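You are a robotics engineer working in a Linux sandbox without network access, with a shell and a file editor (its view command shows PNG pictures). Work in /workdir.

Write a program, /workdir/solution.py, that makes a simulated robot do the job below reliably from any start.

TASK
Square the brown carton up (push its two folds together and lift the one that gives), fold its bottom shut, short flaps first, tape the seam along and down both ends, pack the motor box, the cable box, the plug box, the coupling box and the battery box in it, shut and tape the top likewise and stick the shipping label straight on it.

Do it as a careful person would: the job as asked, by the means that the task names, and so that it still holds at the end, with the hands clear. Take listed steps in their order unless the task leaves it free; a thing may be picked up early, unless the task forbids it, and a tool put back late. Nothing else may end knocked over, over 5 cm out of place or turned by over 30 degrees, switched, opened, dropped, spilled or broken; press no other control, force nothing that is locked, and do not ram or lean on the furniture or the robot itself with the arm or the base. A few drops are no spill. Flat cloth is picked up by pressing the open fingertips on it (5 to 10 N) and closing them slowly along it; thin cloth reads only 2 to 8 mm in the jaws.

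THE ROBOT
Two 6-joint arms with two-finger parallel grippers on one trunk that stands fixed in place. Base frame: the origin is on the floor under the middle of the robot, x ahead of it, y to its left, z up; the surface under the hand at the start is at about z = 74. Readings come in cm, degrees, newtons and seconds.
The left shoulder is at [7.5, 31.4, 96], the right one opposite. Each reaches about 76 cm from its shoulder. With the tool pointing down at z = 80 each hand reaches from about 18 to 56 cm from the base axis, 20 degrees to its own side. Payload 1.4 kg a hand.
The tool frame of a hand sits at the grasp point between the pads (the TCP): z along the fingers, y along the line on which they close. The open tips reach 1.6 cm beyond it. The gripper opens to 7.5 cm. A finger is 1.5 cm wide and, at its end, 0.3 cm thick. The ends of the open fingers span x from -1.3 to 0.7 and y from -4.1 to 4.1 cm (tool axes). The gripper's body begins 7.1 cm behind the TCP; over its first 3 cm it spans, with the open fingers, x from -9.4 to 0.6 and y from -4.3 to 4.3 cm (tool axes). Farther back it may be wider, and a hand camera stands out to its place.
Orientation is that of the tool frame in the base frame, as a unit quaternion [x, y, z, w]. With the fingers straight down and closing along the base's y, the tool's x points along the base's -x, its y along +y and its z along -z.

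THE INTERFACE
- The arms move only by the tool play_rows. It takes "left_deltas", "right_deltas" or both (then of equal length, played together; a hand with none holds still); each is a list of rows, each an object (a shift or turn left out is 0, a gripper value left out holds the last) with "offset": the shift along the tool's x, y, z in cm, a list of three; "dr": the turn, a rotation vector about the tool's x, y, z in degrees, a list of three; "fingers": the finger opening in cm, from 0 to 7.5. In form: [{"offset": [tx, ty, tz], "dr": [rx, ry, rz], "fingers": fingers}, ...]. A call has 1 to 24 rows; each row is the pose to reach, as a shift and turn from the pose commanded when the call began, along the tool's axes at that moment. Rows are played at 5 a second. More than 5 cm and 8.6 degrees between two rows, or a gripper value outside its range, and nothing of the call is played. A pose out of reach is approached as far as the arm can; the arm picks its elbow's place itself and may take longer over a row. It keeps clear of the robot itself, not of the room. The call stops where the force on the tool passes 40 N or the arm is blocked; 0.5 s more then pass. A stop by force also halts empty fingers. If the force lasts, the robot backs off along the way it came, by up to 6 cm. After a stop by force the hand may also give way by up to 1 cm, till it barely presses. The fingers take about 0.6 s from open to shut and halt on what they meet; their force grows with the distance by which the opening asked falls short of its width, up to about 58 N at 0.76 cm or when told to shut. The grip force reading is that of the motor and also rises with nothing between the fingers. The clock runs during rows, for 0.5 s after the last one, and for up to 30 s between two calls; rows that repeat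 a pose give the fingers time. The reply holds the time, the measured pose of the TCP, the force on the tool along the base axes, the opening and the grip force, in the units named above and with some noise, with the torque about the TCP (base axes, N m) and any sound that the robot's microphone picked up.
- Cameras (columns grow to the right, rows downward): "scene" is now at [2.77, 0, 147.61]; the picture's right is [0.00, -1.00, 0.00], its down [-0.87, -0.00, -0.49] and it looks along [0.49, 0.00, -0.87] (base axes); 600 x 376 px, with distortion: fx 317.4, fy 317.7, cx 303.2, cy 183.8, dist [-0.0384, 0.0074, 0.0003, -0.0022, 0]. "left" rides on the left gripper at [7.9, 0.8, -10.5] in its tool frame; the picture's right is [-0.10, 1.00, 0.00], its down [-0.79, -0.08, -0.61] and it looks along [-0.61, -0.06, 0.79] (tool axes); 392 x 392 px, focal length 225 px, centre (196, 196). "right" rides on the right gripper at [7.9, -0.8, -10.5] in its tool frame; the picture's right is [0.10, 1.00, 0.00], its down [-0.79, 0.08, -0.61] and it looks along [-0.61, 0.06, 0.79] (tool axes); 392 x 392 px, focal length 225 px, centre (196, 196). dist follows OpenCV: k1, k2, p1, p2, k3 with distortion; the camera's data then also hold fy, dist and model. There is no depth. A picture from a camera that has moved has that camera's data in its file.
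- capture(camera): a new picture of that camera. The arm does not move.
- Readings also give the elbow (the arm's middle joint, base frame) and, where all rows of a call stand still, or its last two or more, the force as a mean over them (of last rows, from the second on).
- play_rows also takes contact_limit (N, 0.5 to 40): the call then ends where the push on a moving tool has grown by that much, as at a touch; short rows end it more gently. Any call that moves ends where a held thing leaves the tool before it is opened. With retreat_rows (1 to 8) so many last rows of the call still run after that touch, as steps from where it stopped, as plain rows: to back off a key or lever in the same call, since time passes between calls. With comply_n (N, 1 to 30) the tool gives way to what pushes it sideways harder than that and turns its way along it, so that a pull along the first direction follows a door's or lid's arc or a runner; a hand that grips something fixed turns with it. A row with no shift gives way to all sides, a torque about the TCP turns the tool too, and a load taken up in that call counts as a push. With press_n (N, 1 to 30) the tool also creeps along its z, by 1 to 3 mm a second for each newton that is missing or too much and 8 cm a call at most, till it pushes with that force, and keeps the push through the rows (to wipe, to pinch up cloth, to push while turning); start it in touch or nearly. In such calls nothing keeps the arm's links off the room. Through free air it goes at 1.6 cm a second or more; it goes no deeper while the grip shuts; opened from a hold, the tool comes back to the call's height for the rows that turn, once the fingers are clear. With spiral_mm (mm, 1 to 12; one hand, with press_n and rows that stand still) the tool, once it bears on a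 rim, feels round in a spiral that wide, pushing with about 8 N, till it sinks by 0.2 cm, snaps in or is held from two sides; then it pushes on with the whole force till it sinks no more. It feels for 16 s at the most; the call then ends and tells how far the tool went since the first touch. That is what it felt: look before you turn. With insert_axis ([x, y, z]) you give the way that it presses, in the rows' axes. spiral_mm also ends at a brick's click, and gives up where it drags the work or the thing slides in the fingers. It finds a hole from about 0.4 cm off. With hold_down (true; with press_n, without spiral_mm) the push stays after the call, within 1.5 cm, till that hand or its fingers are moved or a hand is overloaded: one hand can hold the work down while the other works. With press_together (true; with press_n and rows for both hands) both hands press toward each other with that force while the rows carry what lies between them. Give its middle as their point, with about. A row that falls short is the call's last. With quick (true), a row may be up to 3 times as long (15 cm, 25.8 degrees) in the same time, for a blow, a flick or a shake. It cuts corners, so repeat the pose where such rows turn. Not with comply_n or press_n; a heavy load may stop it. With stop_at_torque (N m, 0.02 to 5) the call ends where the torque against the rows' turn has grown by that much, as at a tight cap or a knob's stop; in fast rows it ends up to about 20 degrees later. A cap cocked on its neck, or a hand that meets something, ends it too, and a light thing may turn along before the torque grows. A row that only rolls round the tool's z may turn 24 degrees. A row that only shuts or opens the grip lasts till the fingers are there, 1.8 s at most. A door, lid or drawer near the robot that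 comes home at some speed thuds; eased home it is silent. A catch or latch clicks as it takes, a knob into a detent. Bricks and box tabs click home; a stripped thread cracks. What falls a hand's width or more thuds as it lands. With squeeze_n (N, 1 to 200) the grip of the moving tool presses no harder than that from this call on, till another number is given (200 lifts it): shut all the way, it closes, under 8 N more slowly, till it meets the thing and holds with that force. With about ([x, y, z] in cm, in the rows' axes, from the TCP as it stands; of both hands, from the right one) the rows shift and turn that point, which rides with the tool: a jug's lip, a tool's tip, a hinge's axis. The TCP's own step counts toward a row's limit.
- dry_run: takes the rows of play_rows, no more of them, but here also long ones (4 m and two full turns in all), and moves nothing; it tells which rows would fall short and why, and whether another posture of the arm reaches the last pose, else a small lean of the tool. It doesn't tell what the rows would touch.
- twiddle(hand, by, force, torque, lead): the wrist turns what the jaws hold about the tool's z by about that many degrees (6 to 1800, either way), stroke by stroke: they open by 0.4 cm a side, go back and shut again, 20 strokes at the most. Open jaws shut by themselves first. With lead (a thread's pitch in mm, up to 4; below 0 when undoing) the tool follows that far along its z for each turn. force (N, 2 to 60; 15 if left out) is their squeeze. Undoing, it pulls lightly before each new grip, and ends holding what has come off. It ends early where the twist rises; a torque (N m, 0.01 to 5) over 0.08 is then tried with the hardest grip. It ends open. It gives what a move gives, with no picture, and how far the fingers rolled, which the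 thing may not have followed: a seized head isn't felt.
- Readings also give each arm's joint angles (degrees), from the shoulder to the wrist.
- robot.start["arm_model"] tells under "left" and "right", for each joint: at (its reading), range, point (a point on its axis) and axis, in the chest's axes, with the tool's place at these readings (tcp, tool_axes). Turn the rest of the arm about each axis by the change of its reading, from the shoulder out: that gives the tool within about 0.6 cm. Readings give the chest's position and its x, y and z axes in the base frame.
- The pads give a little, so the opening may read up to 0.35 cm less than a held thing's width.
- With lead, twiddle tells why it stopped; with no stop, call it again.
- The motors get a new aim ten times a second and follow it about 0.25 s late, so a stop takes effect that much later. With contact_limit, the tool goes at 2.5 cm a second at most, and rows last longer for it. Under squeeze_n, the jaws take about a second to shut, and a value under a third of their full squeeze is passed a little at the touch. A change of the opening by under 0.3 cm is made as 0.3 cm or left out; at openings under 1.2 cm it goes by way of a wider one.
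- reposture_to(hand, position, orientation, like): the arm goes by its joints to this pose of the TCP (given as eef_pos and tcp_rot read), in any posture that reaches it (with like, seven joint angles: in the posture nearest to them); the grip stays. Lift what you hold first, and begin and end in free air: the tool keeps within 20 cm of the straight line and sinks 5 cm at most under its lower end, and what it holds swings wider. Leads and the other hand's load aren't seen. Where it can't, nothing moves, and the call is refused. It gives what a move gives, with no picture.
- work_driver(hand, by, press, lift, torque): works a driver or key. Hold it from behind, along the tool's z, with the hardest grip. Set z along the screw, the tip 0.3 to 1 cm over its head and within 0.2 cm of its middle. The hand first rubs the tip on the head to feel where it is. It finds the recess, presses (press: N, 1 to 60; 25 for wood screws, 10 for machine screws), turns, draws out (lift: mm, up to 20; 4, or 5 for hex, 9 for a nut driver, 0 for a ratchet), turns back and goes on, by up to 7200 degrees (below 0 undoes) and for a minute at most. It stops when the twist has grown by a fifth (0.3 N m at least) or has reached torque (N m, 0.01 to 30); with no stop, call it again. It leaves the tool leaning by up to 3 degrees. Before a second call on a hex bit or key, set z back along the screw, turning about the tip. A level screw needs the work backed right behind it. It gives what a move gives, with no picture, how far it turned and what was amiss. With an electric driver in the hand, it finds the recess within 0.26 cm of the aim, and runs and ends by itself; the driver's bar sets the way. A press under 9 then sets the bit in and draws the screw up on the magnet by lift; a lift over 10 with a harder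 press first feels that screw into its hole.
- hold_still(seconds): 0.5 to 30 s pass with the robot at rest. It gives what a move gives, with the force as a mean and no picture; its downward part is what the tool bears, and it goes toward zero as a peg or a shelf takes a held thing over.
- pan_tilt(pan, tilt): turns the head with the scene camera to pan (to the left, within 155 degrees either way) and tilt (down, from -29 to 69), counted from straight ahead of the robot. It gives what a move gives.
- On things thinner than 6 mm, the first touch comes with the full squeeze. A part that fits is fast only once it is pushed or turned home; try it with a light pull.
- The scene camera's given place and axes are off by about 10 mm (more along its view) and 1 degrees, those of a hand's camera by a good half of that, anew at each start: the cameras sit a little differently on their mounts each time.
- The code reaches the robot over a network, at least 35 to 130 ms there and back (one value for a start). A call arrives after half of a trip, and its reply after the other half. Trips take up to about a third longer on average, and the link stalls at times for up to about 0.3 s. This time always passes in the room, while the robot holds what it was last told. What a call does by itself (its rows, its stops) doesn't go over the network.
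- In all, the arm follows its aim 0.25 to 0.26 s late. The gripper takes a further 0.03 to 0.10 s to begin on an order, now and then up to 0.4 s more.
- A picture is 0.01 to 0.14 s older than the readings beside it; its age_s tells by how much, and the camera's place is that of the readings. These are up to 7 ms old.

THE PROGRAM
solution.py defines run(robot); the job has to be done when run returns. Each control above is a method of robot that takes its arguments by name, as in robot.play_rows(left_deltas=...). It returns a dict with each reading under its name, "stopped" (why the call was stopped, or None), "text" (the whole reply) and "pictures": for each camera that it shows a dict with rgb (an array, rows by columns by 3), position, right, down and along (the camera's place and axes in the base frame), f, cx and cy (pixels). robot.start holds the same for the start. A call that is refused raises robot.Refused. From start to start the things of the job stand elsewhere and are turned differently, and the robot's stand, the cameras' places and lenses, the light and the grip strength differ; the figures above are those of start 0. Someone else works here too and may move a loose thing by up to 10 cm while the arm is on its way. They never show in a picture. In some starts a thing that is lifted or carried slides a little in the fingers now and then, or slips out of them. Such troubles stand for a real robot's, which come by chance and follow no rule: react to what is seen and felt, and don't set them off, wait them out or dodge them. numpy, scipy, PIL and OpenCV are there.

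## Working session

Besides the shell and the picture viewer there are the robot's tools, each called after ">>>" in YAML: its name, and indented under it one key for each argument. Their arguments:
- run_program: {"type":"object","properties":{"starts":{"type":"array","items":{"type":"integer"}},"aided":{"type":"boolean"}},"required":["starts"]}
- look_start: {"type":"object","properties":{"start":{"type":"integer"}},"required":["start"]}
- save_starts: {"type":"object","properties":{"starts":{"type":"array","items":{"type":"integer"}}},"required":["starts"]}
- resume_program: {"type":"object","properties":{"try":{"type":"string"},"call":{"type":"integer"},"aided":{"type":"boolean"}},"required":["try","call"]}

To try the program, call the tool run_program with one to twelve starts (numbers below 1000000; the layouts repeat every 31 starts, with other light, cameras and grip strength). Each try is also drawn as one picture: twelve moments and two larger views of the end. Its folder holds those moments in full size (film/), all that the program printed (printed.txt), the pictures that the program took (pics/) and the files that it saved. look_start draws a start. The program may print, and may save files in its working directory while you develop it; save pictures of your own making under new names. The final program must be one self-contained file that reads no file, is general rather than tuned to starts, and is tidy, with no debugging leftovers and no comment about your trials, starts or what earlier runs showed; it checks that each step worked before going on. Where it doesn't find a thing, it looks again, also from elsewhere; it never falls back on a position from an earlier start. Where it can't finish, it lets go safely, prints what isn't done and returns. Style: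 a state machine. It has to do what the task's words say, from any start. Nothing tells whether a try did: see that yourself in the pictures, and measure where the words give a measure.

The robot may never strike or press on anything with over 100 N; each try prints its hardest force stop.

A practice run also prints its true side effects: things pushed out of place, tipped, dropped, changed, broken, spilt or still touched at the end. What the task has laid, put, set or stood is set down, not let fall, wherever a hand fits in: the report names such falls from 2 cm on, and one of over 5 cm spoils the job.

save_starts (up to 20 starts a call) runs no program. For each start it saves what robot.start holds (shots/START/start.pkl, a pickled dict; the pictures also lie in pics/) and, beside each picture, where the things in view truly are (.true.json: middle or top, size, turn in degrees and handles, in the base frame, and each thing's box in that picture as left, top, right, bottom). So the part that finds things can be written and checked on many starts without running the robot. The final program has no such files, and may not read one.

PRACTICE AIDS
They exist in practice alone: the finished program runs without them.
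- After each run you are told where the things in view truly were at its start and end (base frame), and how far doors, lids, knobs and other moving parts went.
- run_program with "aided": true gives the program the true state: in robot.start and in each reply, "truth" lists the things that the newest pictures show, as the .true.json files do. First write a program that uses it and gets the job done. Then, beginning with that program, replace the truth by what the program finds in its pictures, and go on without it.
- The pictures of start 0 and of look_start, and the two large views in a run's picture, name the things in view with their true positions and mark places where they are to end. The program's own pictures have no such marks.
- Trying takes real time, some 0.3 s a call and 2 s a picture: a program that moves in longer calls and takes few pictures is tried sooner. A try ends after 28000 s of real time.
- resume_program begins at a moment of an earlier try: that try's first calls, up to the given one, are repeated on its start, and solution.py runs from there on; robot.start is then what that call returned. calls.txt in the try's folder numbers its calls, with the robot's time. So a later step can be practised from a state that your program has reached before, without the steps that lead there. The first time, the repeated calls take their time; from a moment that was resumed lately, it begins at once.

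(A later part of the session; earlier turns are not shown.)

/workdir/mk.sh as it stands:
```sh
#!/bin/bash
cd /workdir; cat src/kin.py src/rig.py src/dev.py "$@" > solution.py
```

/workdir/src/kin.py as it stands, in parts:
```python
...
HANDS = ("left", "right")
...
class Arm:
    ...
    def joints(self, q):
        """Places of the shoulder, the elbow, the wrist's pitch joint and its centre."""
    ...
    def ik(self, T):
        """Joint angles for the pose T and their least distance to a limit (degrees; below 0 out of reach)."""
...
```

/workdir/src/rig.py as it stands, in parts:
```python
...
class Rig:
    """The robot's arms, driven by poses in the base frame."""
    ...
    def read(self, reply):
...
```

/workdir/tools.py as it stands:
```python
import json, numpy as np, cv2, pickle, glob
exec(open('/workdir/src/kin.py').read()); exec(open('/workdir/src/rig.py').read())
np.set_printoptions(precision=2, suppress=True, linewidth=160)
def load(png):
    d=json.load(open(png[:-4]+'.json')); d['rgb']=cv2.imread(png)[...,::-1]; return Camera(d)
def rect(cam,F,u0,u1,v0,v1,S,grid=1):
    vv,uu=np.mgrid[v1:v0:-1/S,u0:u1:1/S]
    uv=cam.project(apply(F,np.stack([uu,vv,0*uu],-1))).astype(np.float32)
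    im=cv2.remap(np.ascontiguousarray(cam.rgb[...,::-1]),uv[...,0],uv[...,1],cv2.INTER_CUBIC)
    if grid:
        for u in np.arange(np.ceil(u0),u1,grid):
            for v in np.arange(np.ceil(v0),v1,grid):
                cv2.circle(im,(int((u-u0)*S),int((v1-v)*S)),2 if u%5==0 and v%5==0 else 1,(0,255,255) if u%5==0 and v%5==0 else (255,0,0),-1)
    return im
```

View /workdir/view/a.png

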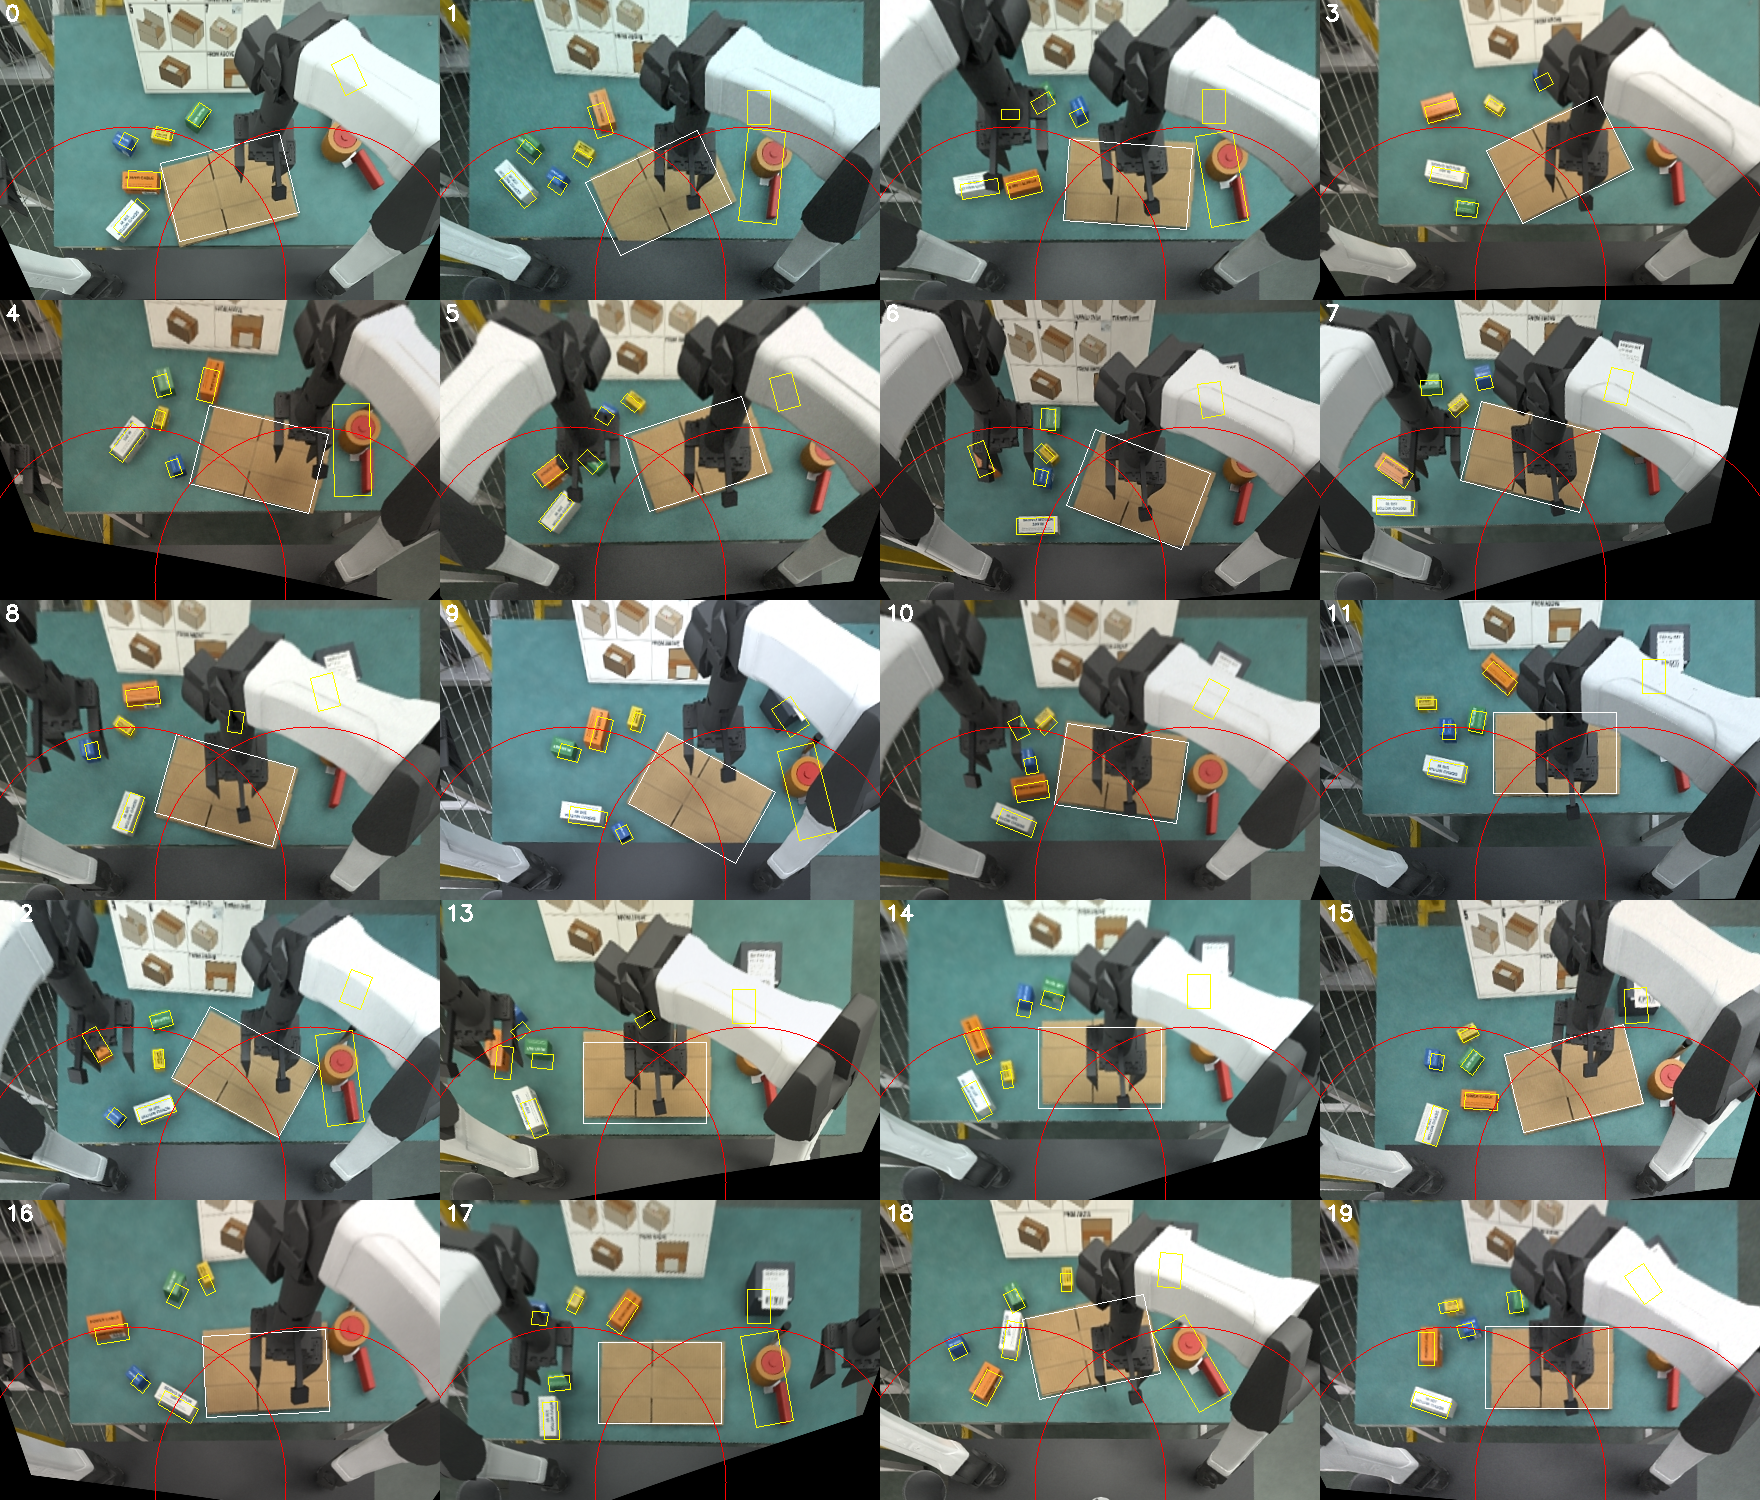

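```bash
cd /workdir && cat runs/006_start17/printed.txt | cut -c1-220 | tail -30; cat runs/006_start17/calls.txt | tail -25; cat runs/007_start17/printed.txt | cut -c1-220; cat exp/e5.py
```

```text
 t=3 l tip [37.88 23.31 83.72] err [-1.12  0.31 -0.28] 3.5 F [-6.5 -2.1 -0.3] op 0.00 | r tip [ 38.11 -23.81  84.07] err [-0.88 -0.8   0.07] 2.7 F [-5.4  0.2  1.5] op 0.00
2 t=5 l tip [39.2  23.01 76.48] err [0.2  0.01 0.48] 1.2 F [ 0.2 -0.3  2.1] op 0.00 | r tip [ 39.13 -23.51  76.63] err [ 0.13 -0.51  0.63] 1.4 F [ 0.5 -1.2  1.8] op 0.00
0.5 t=5 l tip [39.39 23.04 75.18] err [0.39 0.04 0.68] 1.2 F [ 0.5 -0.1  2.2] op 0.00 | r tip [ 39.3  -23.52  75.13] err [ 0.3  -0.52  0.63] 1.6 F [ 0.4 -1.2  2.3] op 0.00
0 t=6 l tip [39.55 23.07 74.76] err [0.55 0.07 0.76] 1.4 F [ 1.1 -1.2  3. ] op 0.00 | r tip [ 39.51 -23.55  74.73] err [ 0.51 -0.55  0.73] 1.9 F [ 0.9 -1.1  2.6] op 0.00
-0.5 t=7 l tip [39.51 23.06 74.2 ] err [0.51 0.06 0.7 ] 1.3 F [ 1.3 -0.4  4.7] op 0.00 | r tip [ 39.55 -23.4   74.61] err [ 0.55 -0.4   1.11] 1.5 F [-0.5 -0.2  6. ] op 0.00
-1 t=8 l tip [39.52 23.06 74.19] err [0.52 0.06 1.19] 1.2 F [ 1.3 -0.4  6.6] op 0.00 | r tip [ 39.59 -23.36  74.57] err [ 0.59 -0.36  1.57] 1.3 F [-1.1  0.1  8.5] op 0.00
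     front [39.0, 8.5, 74.2] yaw -90.0 tilt 0; in [34.5, 8.5, 82.8] yaw -90.0; lw=2 rw=2 ltf=0 lbf=0 rbf=-0 bw=178 ftf=0
1 t=8 l tip [39.5  22.83 74.21] err [0.5  0.83 0.71] 1.1 F [4.8 4.5 5.4] op 0.00 | r tip [ 39.51 -22.61  74.44] err [ 0.51 -0.61  0.94] 1.3 F [ 0.6 -1.9  6.2] op 0.00
2 t=9 l tip [39.54 22.61 74.21] err [0.54 1.61 0.71] 1.6 F [4.2 5.8 2.3] op 0.00 | r tip [ 39.59 -21.51  74.3 ] err [ 0.59 -0.51  0.8 ] 1.4 F [ 0.8 -0.7  2.7] op 0.00
3 t=10 l tip [39.68 21.97 74.2 ] err [0.68 1.97 0.7 ] 2.2 F [4.5 7.4 4.7] op 0.00 | r tip [ 39.62 -20.6   74.18] err [ 0.62 -0.6   0.68] 1.4 F [ 0.7 -2.7  2.8] op 0.00
4 t=11 l tip [39.9  21.18 74.21] err [0.9  2.18 0.71] 2.9 F [3.8 6.3 1.8] op 0.00 | r tip [ 39.7  -20.37  74.16] err [ 0.7  -1.37  0.66] 1.4 F [  3.8 -10.1   9.6] op 0.00
     front [39.0, 8.5, 74.2] yaw -90.0 tilt 0; in [34.5, 8.5, 82.8] yaw -90.0; rw=2 lw=2 bw=178 ltf=0 rbf=-0 lbf=0 btf=0
5 t=12 l tip [39.92 21.   74.22] err [0.92 2.   0.72] 2.9 F [ 4.8 10.2  7.3] op 0.00 | r tip [ 39.46 -19.65  74.23] err [ 0.46 -0.71 -0.62] 1.2 F [ 5.9 -4.2 -1.4] op 0.00
     front [39.0, 9.2, 74.2] yaw -91.0 tilt 0; in [34.6, 9.2, 82.9] yaw -91.0; rw=2 lw=2 ltf=0 bw=178 rbf=-0 lbf=0 btf=0
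10 t=13 l tip [39.92 20.99 74.22] err [0.92 1.99 0.72] 2.9 F [4.1 9.5 7.6] op 0.00 | r tip [ 39.34 -19.64  75.07] err [ 0.34 -0.88 -1.12] 1.2 F [ 4.1 -2.7 -4.2] op 0.00
     front [39.0, 9.2, 74.4] yaw -91.0 tilt 1; in [34.5, 9.4, 83.1] yaw -91.0; lw=2 rw=2 ltf=0 bw=178 lbf=0 rbf=-0 btf=0
15 t=14 l tip [39.92 20.99 74.21] err [0.92 1.99 0.71] 2.9 F [3.5 9.4 6.9] op 0.00 | r tip [ 39.35 -19.53  76.34] err [ 0.35 -1.06 -1.17] 1.6 F [ 4.5 -5.4 -3.5] op 0.00
     front [39.0, 9.2, 74.8] yaw -91.0 tilt 3; in [34.5, 9.7, 83.4] yaw -91.0; lw=2 rw=2 ltf=0 bw=178 lbf=0 rbf=-0 ftf=0
20 t=15 l tip [39.92 21.   74.21] err [0.92 2.   0.71] 3.0 F [5.  9.9 8.3] op 0.00 | r tip [ 39.18 -19.45  77.42] err [ 0.18 -1.39 -1.38] 1.9 F [ 2.  -4.6 -3. ] op 0.00
     front [38.9, 9.2, 75.1] yaw -91.0 tilt 4; in [34.5, 10.0, 83.7] yaw -91.0; lw=2 rw=2 ltf=0 bw=178 lbf=0 rbf=-0 ftf=0
30 t=16 l tip [39.92 21.   74.21] err [0.92 2.   0.71] 3.0 F [4.  9.5 7. ] op 0.00 | r tip [ 38.89 -19.18  79.48] err [-0.11 -2.26 -1.77] 3.7 F [-1.  -7.1 -2.8] op 0.00
     front [38.9, 9.3, 75.7] yaw -91.0 tilt 7; in [34.4, 10.5, 84.3] yaw -91.0; lw=2 rw=2 ltf=0 bw=178 lbf=0 rbf=-0 ftf=0
45 t=18 l tip [39.93 21.01 74.21] err [0.93 2.01 0.71] 3.0 F [4.6 9.5 6.6] op 0.00 | r tip [ 38.93 -18.61  82.24] err [-0.07 -4.15 -2.22] 7.6 F [ -1.8 -11.3  -1.5] op 0.00
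     front [38.9, 9.4, 76.5] yaw -91.0 tilt 11; in [34.4, 11.2, 85.0] yaw -91.0; lw=2 rw=2 ltf=0 bw=178 lbf=0 rbf=-0 ftf=0 btf=0
60 t=19 l tip [39.93 21.02 74.2 ] err [0.93 2.02 0.7 ] 3.0 F [3.7 9.8 6.9] op 0.00 | r tip [ 39.15 -18.05  84.07] err [ 0.15 -6.8  -2.85] 13.1 F [ -1.2 -19.9  -0.1] op 0.00
     front [38.9, 9.5, 77.0] yaw -91.0 tilt 14; in [34.5, 11.7, 85.4] yaw -91.0; lw=2 rw=2 ltf=0 bw=178 lbf=0 rbf=-0 ftf=-0 btf=0
75 t=21 l tip [39.93 20.98 74.21] err [0.93 1.98 0.71] 3.0 F [ 4.4 10.1  8. ] op 0.00 | r tip [38.63 -9.29 87.21] err [-0.37 -1.78 -1.27] 4.8 F [-2.1 -2.3 -1.8] op 0.00
     front [38.7, 9.0, 74.3] yaw -92.0 tilt 0; in [34.2, 9.2, 82.9] yaw -92.0; rw=68 lw=68 rtf=-0 ltf=0 rbf=-0 lbf=0 bw=112 btf=0
90 t=22 l tip [39.92 20.98 74.21] err [0.92 1.98 0.71] 3.0 F [4.4 9.2 8.7] op 0.00 | r tip [38.51 -4.87 88.88] err [-0.49 -1.37 -0.12] 2.2 F [-7.7 -4.8 -0.7] op 0.00
     front [38.7, 9.1, 75.8] yaw -92.0 tilt 7; in [34.2, 10.2, 84.3] yaw -92.0; rw=75 lw=75 rtf=-0 rbf=-0 ltf=0 lbf=0 bw=105 ftf=1
7 7.6 s play_rows
8 7.7 s capture
9 8.4 s play_rows
10 9.2 s play_rows
11 9.9 s play_rows
12 10.7 s play_rows
13 10.7 s capture
14 11.7 s play_rows
15 11.7 s capture
16 12.7 s play_rows
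17 12.7 s capture
18 13.7 s play_rows
19 13.7 s capture
20 14.7 s play_rows
21 14.7 s capture
22 15.9 s play_rows
23 15.9 s capture
24 17.5 s play_rows
25 17.5 s capture
26 19.1 s play_rows
27 19.1 s capture
28 20.7 s play_rows
29 20.8 s capture
30 22.3 s play_rows
31 22.4 s capture
     front [39.2, 9.1, 74.2] yaw -90.0 tilt 0; in [34.7, 9.1, 82.8] yaw -90.0; lw=16 ltf=0 rw=16 bw=164 lbf=0 rbf=-0 ftf=1 btf=0
     front [39.2, 9.1, 74.2] yaw -90.0 tilt 0; in [34.7, 9.0, 82.8] yaw -90.0; lw=13 ltf=0 rw=13 lbf=0 bw=167 ftf=1 rbf=-0 fbf=0
85 t=32 l tip [39.93 20.89 74.21] err [-0.01 -0.08  0.01] 0.2 F [3.6 8.2 6.3] op 0.00 | r tip [37.84 -3.07 88.77] err [-0.86  1.19  0.32] 5.4 F [-0.3 -1.4 -3.1] op 0.00
     front [39.2, 9.0, 74.2] yaw -90.0 tilt 0; in [34.7, 9.0, 82.8] yaw -90.0; lw=13 bw=167 ltf=0 lbf=0 bbf=0 rw=13 ftf=1 btf=0
     front [39.2, 9.0, 74.2] yaw -90.0 tilt 0; in [34.7, 9.0, 82.8] yaw -90.0; lw=13 bw=167 rw=13 ltf=0 lbf=0 btf=0 bbf=0 rbf=-0
100 t=36 l tip [39.9  20.85 74.21] err [-0.03 -0.12  0.01] 0.3 F [3.  8.4 6.5] op 0.00 | r tip [38.2   0.74 90.26] err [-0.5   1.22  1.98] 5.2 F [-5.4 -1.8 -0.4] op 0.00
     front [39.2, 9.0, 74.2] yaw -90.0 tilt 0; in [34.7, 9.0, 82.8] yaw -90.0; lw=13 ltf=0 lbf=0 bw=167 ftf=1 fbf=0 bbf=0 btf=0
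     front [39.2, 9.0, 74.2] yaw -90.0 tilt 0; in [34.7, 9.0, 82.8] yaw -90.0; lw=13 bw=167 rw=13 ltf=0 lbf=0 btf=0 bbf=0 rbf=-0
115 t=43 l tip [39.9  20.81 74.21] err [-0.04 -0.16  0.01] 0.3 F [3.2 7.6 5.3] op 0.00 | r tip [38.23  4.32 89.66] err [-0.47  1.19  2.52] 5.1 F [-6.2 -3.7  0. ] op 0.00
     front [39.2, 9.0, 74.2] yaw -90.0 tilt 0; in [34.7, 8.9, 82.8] yaw -90.0; lw=13 ltf=0 lbf=0 ftf=1 bw=167 fbf=0 bbf=0 btf=0
     front [39.2, 8.9, 74.2] yaw -90.0 tilt 0; in [34.7, 8.9, 82.8] yaw -90.0; lw=13 bw=167 rw=13 ltf=0 lbf=0 btf=0 bbf=0 rbf=-0
130 t=50 l tip [39.9  20.79 74.19] err [-0.04 -0.18 -0.01] 0.4 F [2.6 7.1 6.8] op 0.00 | r tip [38.06  7.58 87.92] err [-0.64  1.26  2.81] 4.8 F [-7.5 -4.1  0.5] op 0.00
     front [39.2, 8.9, 74.2] yaw -90.0 tilt 0; in [34.7, 8.9, 82.8] yaw -90.0; lw=13 ltf=0 lbf=0 ftf=1 fbf=0 bw=167 bbf=0 btf=0
     front [39.2, 8.9, 74.2] yaw -90.0 tilt 0; in [34.7, 8.9, 82.8] yaw -90.0; lw=13 bw=167 rw=13 ltf=0 lbf=0 btf=0 bbf=0 rbf=-0
     front [39.2, 8.8, 74.2] yaw -90.0 tilt 0; in [34.7, 8.8, 82.8] yaw -90.0; lw=13 bw=167 rw=13 ltf=0 lbf=0 btf=0 bbf=0 rbf=-0
def run(robot):
    g = Rig(robot)
    state(g); carton(g)
    g.follow({'right':[pose(vec(0,-3,5))@g.cmd['right'],pose(vec(0,-15,10))@g.cmd['right']], 'left':[pose(vec(0,4,3))@g.cmd['left'],pose(vec(0,12,8))@g.cmd['left']]},step=1.5); state(g); carton(g)
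    for k in range(3):
        robot.hold_still(seconds=10); carton(g)
```

View /workdir/runs/006_start17/film.png

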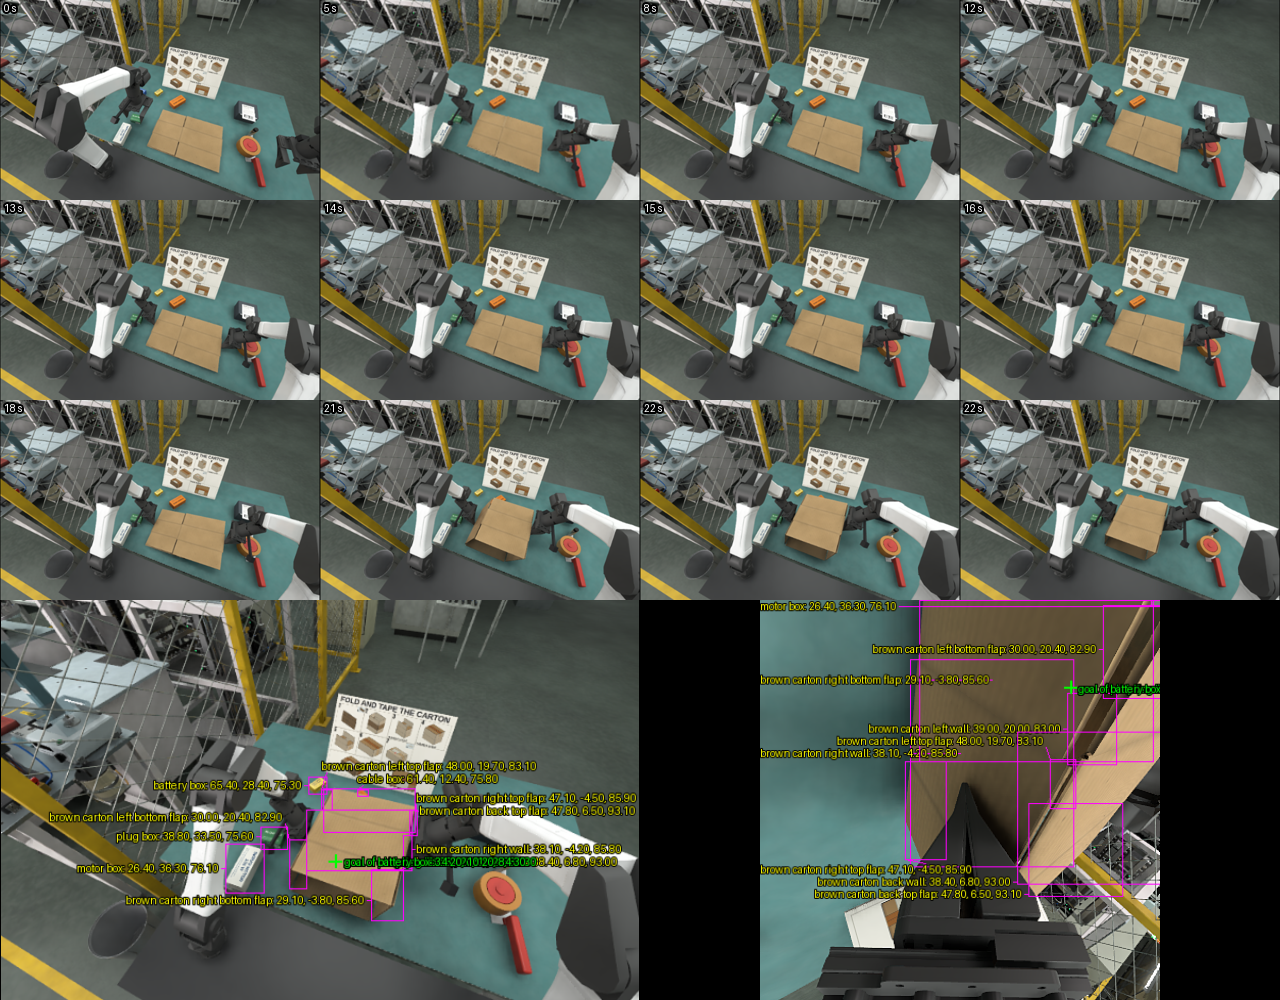

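```bash
cd /workdir && cat > exp/e8.py <<'EOF'
def run(robot):
    g = Rig(robot); rng=np.random.default_rng(1)
    out=[]
    for Q in ([-10,25,80,60,90,0],[-10,30,100,-30,70,40]):
        Q=np.array(Q,float)
        g.joints({h:Q for h in HANDS})
        for k in range(14):
            s=rng.choice([-1,1],6)*np.array([3,3,3,5,5,5])*(1 if k<10 else 0.5)
            prev={h:g.q[h].copy() for h in HANDS}
            g.joints({h:Q+s for h in HANDS})
            q1={h:g.q[h].copy() for h in HANDS}
            if k%3==0: g.read(robot.hold_still(seconds=1.5))
            for h in HANDS:
                out.append((h,Q+s,prev[h],q1[h],g.q[h].copy(),g.arm[h].ik(g.now[h])[0],g.force[h],g.torque[h]))
    pickle.dump(out,open('id.pkl','wb'))
EOF
./mk.sh exp/e8.py
```

```text
(no output)
```

>>> run_program:
  starts: [17,3,9]
  aided: true

```text
start 17: the program ran to its end; ended at 54 s after 40 calls; force stops 0; side effects: none; picture: runs/013_start17/film.png
truly, at the start (base frame, cm): brown carton middle [39.0, 8.5, 74.2], turned -90.0 degrees; motor box middle [26.4, 36.3, 76.1], turned -177.0 degrees; brown carton inside top [34.5, 8.5, 82.8], turned -90.0 degrees; cable box middle [61.4, 12.4, 75.8], turned 146.0 degrees; plug box middle [38.8, 33.5, 75.6], turned -85.0 degrees; coupling box middle [60.5, 40.1, 76.0], turned -95.0 degrees; battery box middle [65.4, 28.4, 75.3], turned -27.0 degrees; shipping label middle [64.5, -33.0, 81.5], turned -90.0 degrees; red tape gun middle [40.4, -35.6, 76.9], turned 10.0 degrees; brown carton left bottom flap middle [30.0, 12.0, 74.9], turned to 0.0 degrees (shut 90.0, open 0.0); brown carton left wall middle [39.0, 12.0, 74.9], turned to 2.0 degrees (shut 90.0, open 0.0); brown carton front bottom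 flap middle [29.6, 8.5, 74.2], turned to 0.0 degrees (shut 90.0, open 0.0); brown carton left top flap middle [48.0, 12.0, 74.9], turned to 0.0 degrees (shut 90.0, open 0.0); brown carton front top flap middle [48.4, 8.5, 74.2], turned to 0.0 degrees (shut 90.0, open 0.0); brown carton right bottom flap middle [30.0, -12.0, 74.5], turned to -0.0 degrees (shut 90.0, open 0.0); brown carton right wall middle [39.0, -12.0, 74.5], turned to 2.0 degrees (shut 90.0, open 0.0)
truly, at the end (base frame, cm): brown carton middle [39.0, 8.5, 74.2], turned -90.0 degrees; motor box middle [26.4, 36.3, 76.1], turned -177.0 degrees; brown carton inside top [34.5, 8.5, 82.8], turned -90.0 degrees; cable box middle [61.4, 12.4, 75.8], turned 146.0 degrees; plug box middle [38.8, 33.5, 75.6], turned -85.0 degrees; coupling box middle [60.5, 40.1, 76.0], turned -95.0 degrees; battery box middle [65.4, 28.4, 75.3], turned -27.0 degrees; shipping label middle [64.5, -33.0, 81.5], turned -90.0 degrees; label feeder middle [67.1, -33.0, 77.7], turned -90.0 degrees; red tape gun middle [40.4, -35.6, 76.9], turned 10.0 degrees; carton leaflet middle [83.9, 8.0, 87.3], turned -90.0 degrees; brown carton left top flap middle [48.0, 12.0, 74.9], turned to 0.0 degrees (shut 90.0, open 0.0); brown carton back top flap middle [48.4, -8.5, 75.2], turned to 0.0 degrees (shut 90.0, open 0.0); brown carton front top flap middle [48.4, 8.5, 74.2], turned to 0.0 degrees (shut 90.0, open 0.0); brown carton left wall middle [39.0, 12.0, 74.9], turned to 2.0 degrees (shut 90.0, open 0.0); brown carton back wall middle [39.0, -8.5, 75.2], turned to 178.0 degrees (shut 90.0, open 0.0)
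truly, parts that move: brown carton left bottom flap turns from 90 (shut) to 0 (open) degrees: 0 at the start, 0 to 0 on the way, 0 at the end; brown carton left wall turns from 90 (shut) to 0 (open) degrees: 2 at the start, 2 to 2 on the way, 2 at the end; brown carton front bottom flap turns from 90 (shut) to 0 (open) degrees: 0 at the start, 0 to 0 on the way, 0 at the end; brown carton left top flap turns from 90 (shut) to 0 (open) degrees: 0 at the start, 0 to 0 on the way, 0 at the end; brown carton front top flap turns from 90 (shut) to 0 (open) degrees: 0 at the start, 0 to 0 on the way, 0 at the end; brown carton right bottom flap turns from 90 (shut) to 0 (open) degrees: -0 at the start, -0 to -0 on the way, -0 at the end; brown carton right wall turns from 90 (shut) to 0 (open) degrees: 2 at the start, 2 to 2 on the way, 2 at the end; brown carton back top flap turns from 90 (shut) to 0 (open) degrees: 0 at the start, 0 to 0 on the way, 0 at the end

start 3: the program ran to its end; ended at 55 s after 40 calls; force stops 0; side effects: none; picture: runs/013_start3/film.png
truly, at the start (base frame, cm): brown carton middle [42.8, 0.9, 74.2], turned -64.0 degrees; motor box middle [40.8, 30.3, 76.1], turned -101.0 degrees; brown carton inside top [38.8, -1.0, 82.8], turned -64.0 degrees; cable box middle [62.9, 32.6, 75.8], turned -74.0 degrees; plug box middle [30.2, 24.2, 75.6], turned -97.0 degrees; coupling box middle [72.7, -1.3, 76.0], turned 117.0 degrees; battery box middle [64.2, 14.8, 75.3], turned -124.0 degrees; brown carton left bottom flap middle [33.2, 0.1, 74.9], turned to 0.0 degrees (shut 90.0, open 0.0); brown carton front bottom flap middle [34.3, -3.2, 74.2], turned to 0.0 degrees (shut 90.0, open 0.0); brown carton back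 bottom flap middle [41.8, -18.5, 75.2], turned to 0.0 degrees (shut 90.0, open 0.0); brown carton left wall middle [41.2, 4.1, 74.9], turned to 2.0 degrees (shut 90.0, open 0.0); brown carton back wall middle [50.2, -14.4, 75.2], turned to 178.0 degrees (shut 90.0, open 0.0); brown carton left top flap middle [49.3, 8.0, 74.9], turned to 0.0 degrees (shut 90.0, open 0.0); brown carton front top flap middle [51.2, 5.0, 74.2], turned to 0.0 degrees (shut 90.0, open 0.0); brown carton back top flap middle [58.7, -10.2, 75.2], turned to 0.0 degrees (shut 90.0, open 0.0)
truly, at the end (base frame, cm): brown carton middle [42.8, 0.9, 74.2], turned -64.0 degrees; motor box middle [40.8, 30.3, 76.1], turned -101.0 degrees; brown carton inside top [38.8, -1.0, 82.8], turned -64.0 degrees; cable box middle [62.9, 32.6, 75.8], turned -74.0 degrees; plug box middle [30.2, 24.2, 75.6], turned -97.0 degrees; coupling box middle [72.7, -1.3, 76.0], turned 117.0 degrees; battery box middle [64.2, 14.8, 75.3], turned -124.0 degrees; shipping label middle [73.6, -37.1, 81.5], turned -55.0 degrees; label feeder middle [75.7, -35.6, 77.7], turned -55.0 degrees; red tape gun middle [45.5, -42.9, 76.9], turned 5.0 degrees; brown carton back wall middle [50.2, -14.4, 75.2], turned to 178.0 degrees (shut 90.0, open 0.0); brown carton back top flap middle [58.7, -10.2, 75.2], turned to 0.0 degrees (shut 90.0, open 0.0); brown carton back bottom flap middle [41.8, -18.5, 75.2], turned to 0.0 degrees (shut 90.0, open 0.0); brown carton left top flap middle [49.3, 8.0, 74.9], turned to 0.0 degrees (shut 90.0, open 0.0); brown carton front top flap middle [51.2, 5.0, 74.2], turned to 0.0 degrees (shut 90.0, open 0.0); carton leaflet middle [89.5, 1.7, 87.3], turned -85.0 degrees
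truly, parts that move: brown carton left bottom flap turns from 90 (shut) to 0 (open) degrees: 0 at the start, 0 to 0 on the way, 0 at the end; brown carton front bottom flap turns from 90 (shut) to 0 (open) degrees: 0 at the start, 0 to 0 on the way, 0 at the end; brown carton back bottom flap turns from 90 (shut) to 0 (open) degrees: 0 at the start, 0 to 0 on the way, 0 at the end; brown carton left wall turns from 90 (shut) to 0 (open) degrees: 2 at the start, 2 to 2 on the way, 2 at the end; brown carton back wall turns from 90 (shut) to 0 (open) degrees: 178 at the start, 178 to 178 on the way, 178 at the end; brown carton left top flap turns from 90 (shut) to 0 (open) degrees: 0 at the start, 0 to 0 on the way, 0 at the end; brown carton front top flap turns from 90 (shut) to 0 (open) degrees: 0 at the start, 0 to 0 on the way, 0 at the end; brown carton back top flap turns from 90 (shut) to 0 (open) degrees: 0 at the start, 0 to 0 on the way, 0 at the end

start 9: the program ran to its end; ended at 58 s after 40 calls; force stops 0; side effects: none; picture: runs/013_start9/film.png
truly, at the start (base frame, cm): motor box middle [27.6, 24.0, 76.1], turned 82.0 degrees; brown carton inside top [34.3, -4.3, 82.8], turned -119.0 degrees; cable box middle [55.2, 19.6, 75.8], turned 166.0 degrees; plug box middle [48.9, 30.2, 75.6], turned 75.0 degrees; coupling box middle [21.8, 11.8, 76.0], turned -151.0 degrees; battery box middle [59.1, 7.3, 75.3], turned 163.0 degrees; shipping label middle [61.0, -43.6, 81.5], turned -56.0 degrees; brown carton back wall middle [29.8, -21.3, 75.2], turned to 178.0 degrees (shut 90.0, open 0.0); brown carton back bottom flap middle [21.7, -16.7, 75.2], turned to 0.0 degrees (shut 90.0, open 0.0); brown carton front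 bottom flap middle [30.0, -1.9, 74.2], turned to 0.0 degrees (shut 90.0, open 0.0); brown carton left wall middle [39.9, -3.5, 74.9], turned to 2.0 degrees (shut 90.0, open 0.0); brown carton left bottom flap middle [32.0, 1.0, 74.9], turned to 0.0 degrees (shut 90.0, open 0.0); brown carton back top flap middle [38.0, -25.9, 75.2], turned to 0.0 degrees (shut 90.0, open 0.0); brown carton front top flap middle [46.3, -11.1, 74.2], turned to 0.0 degrees (shut 90.0, open 0.0); brown carton left top flap middle [47.7, -7.9, 74.9], turned to 0.0 degrees (shut 90.0, open 0.0); red tape gun middle [36.1, -48.9, 76.9], turned 14.0 degrees
truly, at the end (base frame, cm): motor box middle [27.6, 24.0, 76.1], turned 82.0 degrees; brown carton inside top [34.3, -4.3, 82.8], turned -119.0 degrees; cable box middle [55.2, 19.6, 75.8], turned 166.0 degrees; plug box middle [48.9, 30.2, 75.6], turned 75.0 degrees; coupling box middle [21.8, 11.8, 76.0], turned -151.0 degrees; battery box middle [59.1, 7.3, 75.3], turned 163.0 degrees; shipping label middle [61.0, -43.6, 81.5], turned -56.0 degrees; label feeder middle [63.1, -42.1, 77.7], turned -56.0 degrees; brown carton back top flap middle [38.0, -25.9, 75.2], turned to 0.0 degrees (shut 90.0, open 0.0); red tape gun middle [36.1, -48.9, 76.9], turned 14.0 degrees; brown carton front top flap middle [46.3, -11.1, 74.2], turned to 0.0 degrees (shut 90.0, open 0.0); brown carton left top flap middle [47.7, -7.9, 74.9], turned to 0.0 degrees (shut 90.0, open 0.0); carton leaflet middle [81.4, 1.8, 87.3], turned -90.0 degrees; brown carton back wall middle [29.8, -21.3, 75.2], turned to 178.0 degrees (shut 90.0, open 0.0)
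truly, parts that move: brown carton back wall turns from 90 (shut) to 0 (open) degrees: 178 at the start, 178 to 178 on the way, 178 at the end; brown carton back bottom flap turns from 90 (shut) to 0 (open) degrees: 0 at the start, 0 to 0 on the way, 0 at the end; brown carton front bottom flap turns from 90 (shut) to 0 (open) degrees: 0 at the start, 0 to 0 on the way, 0 at the end; brown carton left wall turns from 90 (shut) to 0 (open) degrees: 2 at the start, 2 to 2 on the way, 2 at the end; brown carton left bottom flap turns from 90 (shut) to 0 (open) degrees: 0 at the start, 0 to 0 on the way, 0 at the end; brown carton back top flap turns from 90 (shut) to 0 (open) degrees: 0 at the start, 0 to 0 on the way, 0 at the end; brown carton front top flap turns from 90 (shut) to 0 (open) degrees: 0 at the start, 0 to 0 on the way, 0 at the end; brown carton left top flap turns from 90 (shut) to 0 (open) degrees: 0 at the start, 0 to 0 on the way, 0 at the end
```

```bash
cd /workdir && cat > an1.py <<'EOF'
from tools import *
for s in (17,3,9):
    D=pickle.load(open(f'runs/013_start{s}/id.pkl','rb'))
    for h in HANDS:
        R=[d for d in D if d[0]==h]
        for part in (R[:14],R[14:]):
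            c,p,q1,q2,qi=[np.array([d[k] for d in part]) for k in (1,2,3,4,5)]
            e=qi-c; sg=np.sign(c-p); mv=np.abs(qi-p)>1.0
            line=''
            for j in range(6):
                m=mv[:,j]
                A=np.stack([np.ones(m.sum()),-sg[m,j]],1); x=np.linalg.lstsq(A,e[m,j],rcond=None)[0]
                line+=' | b%5.2f d%5.2f s%4.2f'%(x[0],x[1],(e[m,j]-A@x).std())
            print(s,h[0],line,' creep',np.abs(q2-q1).max(0).round(1), 'ik-q', np.abs(qi-q2).max().round(2))
EOF
python3 an1.py
```

```text
17 l  | b 0.01 d 0.22 s0.10 | b 0.19 d 1.28 s0.18 | b 0.21 d 0.89 s0.24 | b 0.10 d 0.99 s0.37 | b 0.08 d 1.02 s0.32 | b-0.01 d 1.01 s0.38  creep [0.1 0.3 0.4 0.7 0.4 1.2] ik-q 0.23
17 l  | b-0.10 d 0.08 s0.14 | b 0.23 d 1.30 s0.22 | b 0.25 d 1.07 s0.21 | b-0.01 d 1.30 s0.47 | b-0.05 d 1.22 s0.38 | b-0.09 d 1.05 s0.26  creep [0.1 0.1 0.1 1.2 1.1 0.8] ik-q 0.24
17 r  | b-0.01 d 0.23 s0.16 | b-0.09 d 1.09 s0.26 | b 0.32 d 1.00 s0.33 | b 0.05 d 1.19 s0.45 | b 0.12 d 1.11 s0.24 | b-0.08 d 1.29 s0.39  creep [0.1 0.  0.2 0.5 0.3 1.1] ik-q 0.26
17 r  | b-0.07 d 0.21 s0.16 | b 0.09 d 1.22 s0.39 | b 0.23 d 1.20 s0.26 | b-0.17 d 1.31 s0.56 | b-0.06 d 1.27 s0.53 | b 0.03 d 1.14 s0.34  creep [0.1 0.1 0.1 1.4 1.1 0.8] ik-q 0.22
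3 l  | b-0.16 d 0.29 s0.15 | b 0.11 d 1.23 s0.24 | b 0.10 d 1.25 s0.26 | b 0.13 d 1.03 s0.46 | b-0.06 d 0.96 s0.39 | b-0.25 d 0.94 s0.33  creep [0.1 0.2 0.5 0.9 0.6 1.1] ik-q 0.17
3 l  | b 0.09 d 0.18 s0.21 | b 0.10 d 1.18 s0.25 | b 0.38 d 1.00 s0.19 | b 0.06 d 1.30 s0.42 | b 0.18 d 0.99 s0.61 | b-0.03 d 1.06 s0.45  creep [0.2 0.1 0.1 1.4 1.4 0.8] ik-q 0.19
3 r  | b-0.09 d 0.23 s0.16 | b 0.11 d 1.32 s0.11 | b 0.03 d 0.91 s0.19 | b 0.03 d 1.17 s0.42 | b-0.11 d 1.17 s0.34 | b-0.09 d 1.24 s0.40  creep [0.1 0.4 0.2 1.1 0.5 1. ] ik-q 0.25
3 r  | b-0.02 d 0.05 s0.15 | b 0.30 d 1.23 s0.34 | b 0.30 d 1.12 s0.32 | b-0.25 d 1.18 s0.37 | b 0.11 d 1.08 s0.29 | b 0.01 d 1.24 s0.43  creep [0.2 0.2 0.1 1.2 1.2 0.9] ik-q 0.15
9 l  | b-0.08 d 0.29 s0.10 | b 0.13 d 1.50 s0.27 | b 0.07 d 1.00 s0.34 | b 0.27 d 0.98 s0.36 | b 0.02 d 1.00 s0.28 | b-0.08 d 0.91 s0.35  creep [0.1 0.4 0.2 0.7 0.6 1. ] ik-q 0.31
9 l  | b-0.07 d 0.13 s0.08 | b 0.23 d 1.38 s0.19 | b 0.30 d 1.05 s0.21 | b 0.04 d 1.10 s0.33 | b-0.10 d 1.16 s0.44 | b-0.09 d 1.02 s0.33  creep [0.2 0.2 0.1 1.2 0.9 1. ] ik-q 0.22
9 r  | b-0.01 d 0.27 s0.11 | b 0.02 d 1.34 s0.23 | b 0.30 d 0.96 s0.18 | b 0.02 d 1.10 s0.43 | b 0.13 d 0.97 s0.23 | b-0.03 d 0.98 s0.40  creep [0.  0.4 0.4 0.8 0.6 1.1] ik-q 0.33
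9 r  | b-0.00 d 0.22 s0.15 | b 0.12 d 1.28 s0.19 | b 0.32 d 0.96 s0.30 | b-0.16 d 1.21 s0.34 | b 0.04 d 1.15 s0.54 | b-0.01 d 1.02 s0.35  creep [0.3 0.2 0.1 1.  0.9 0.8] ik-q 0.17
```

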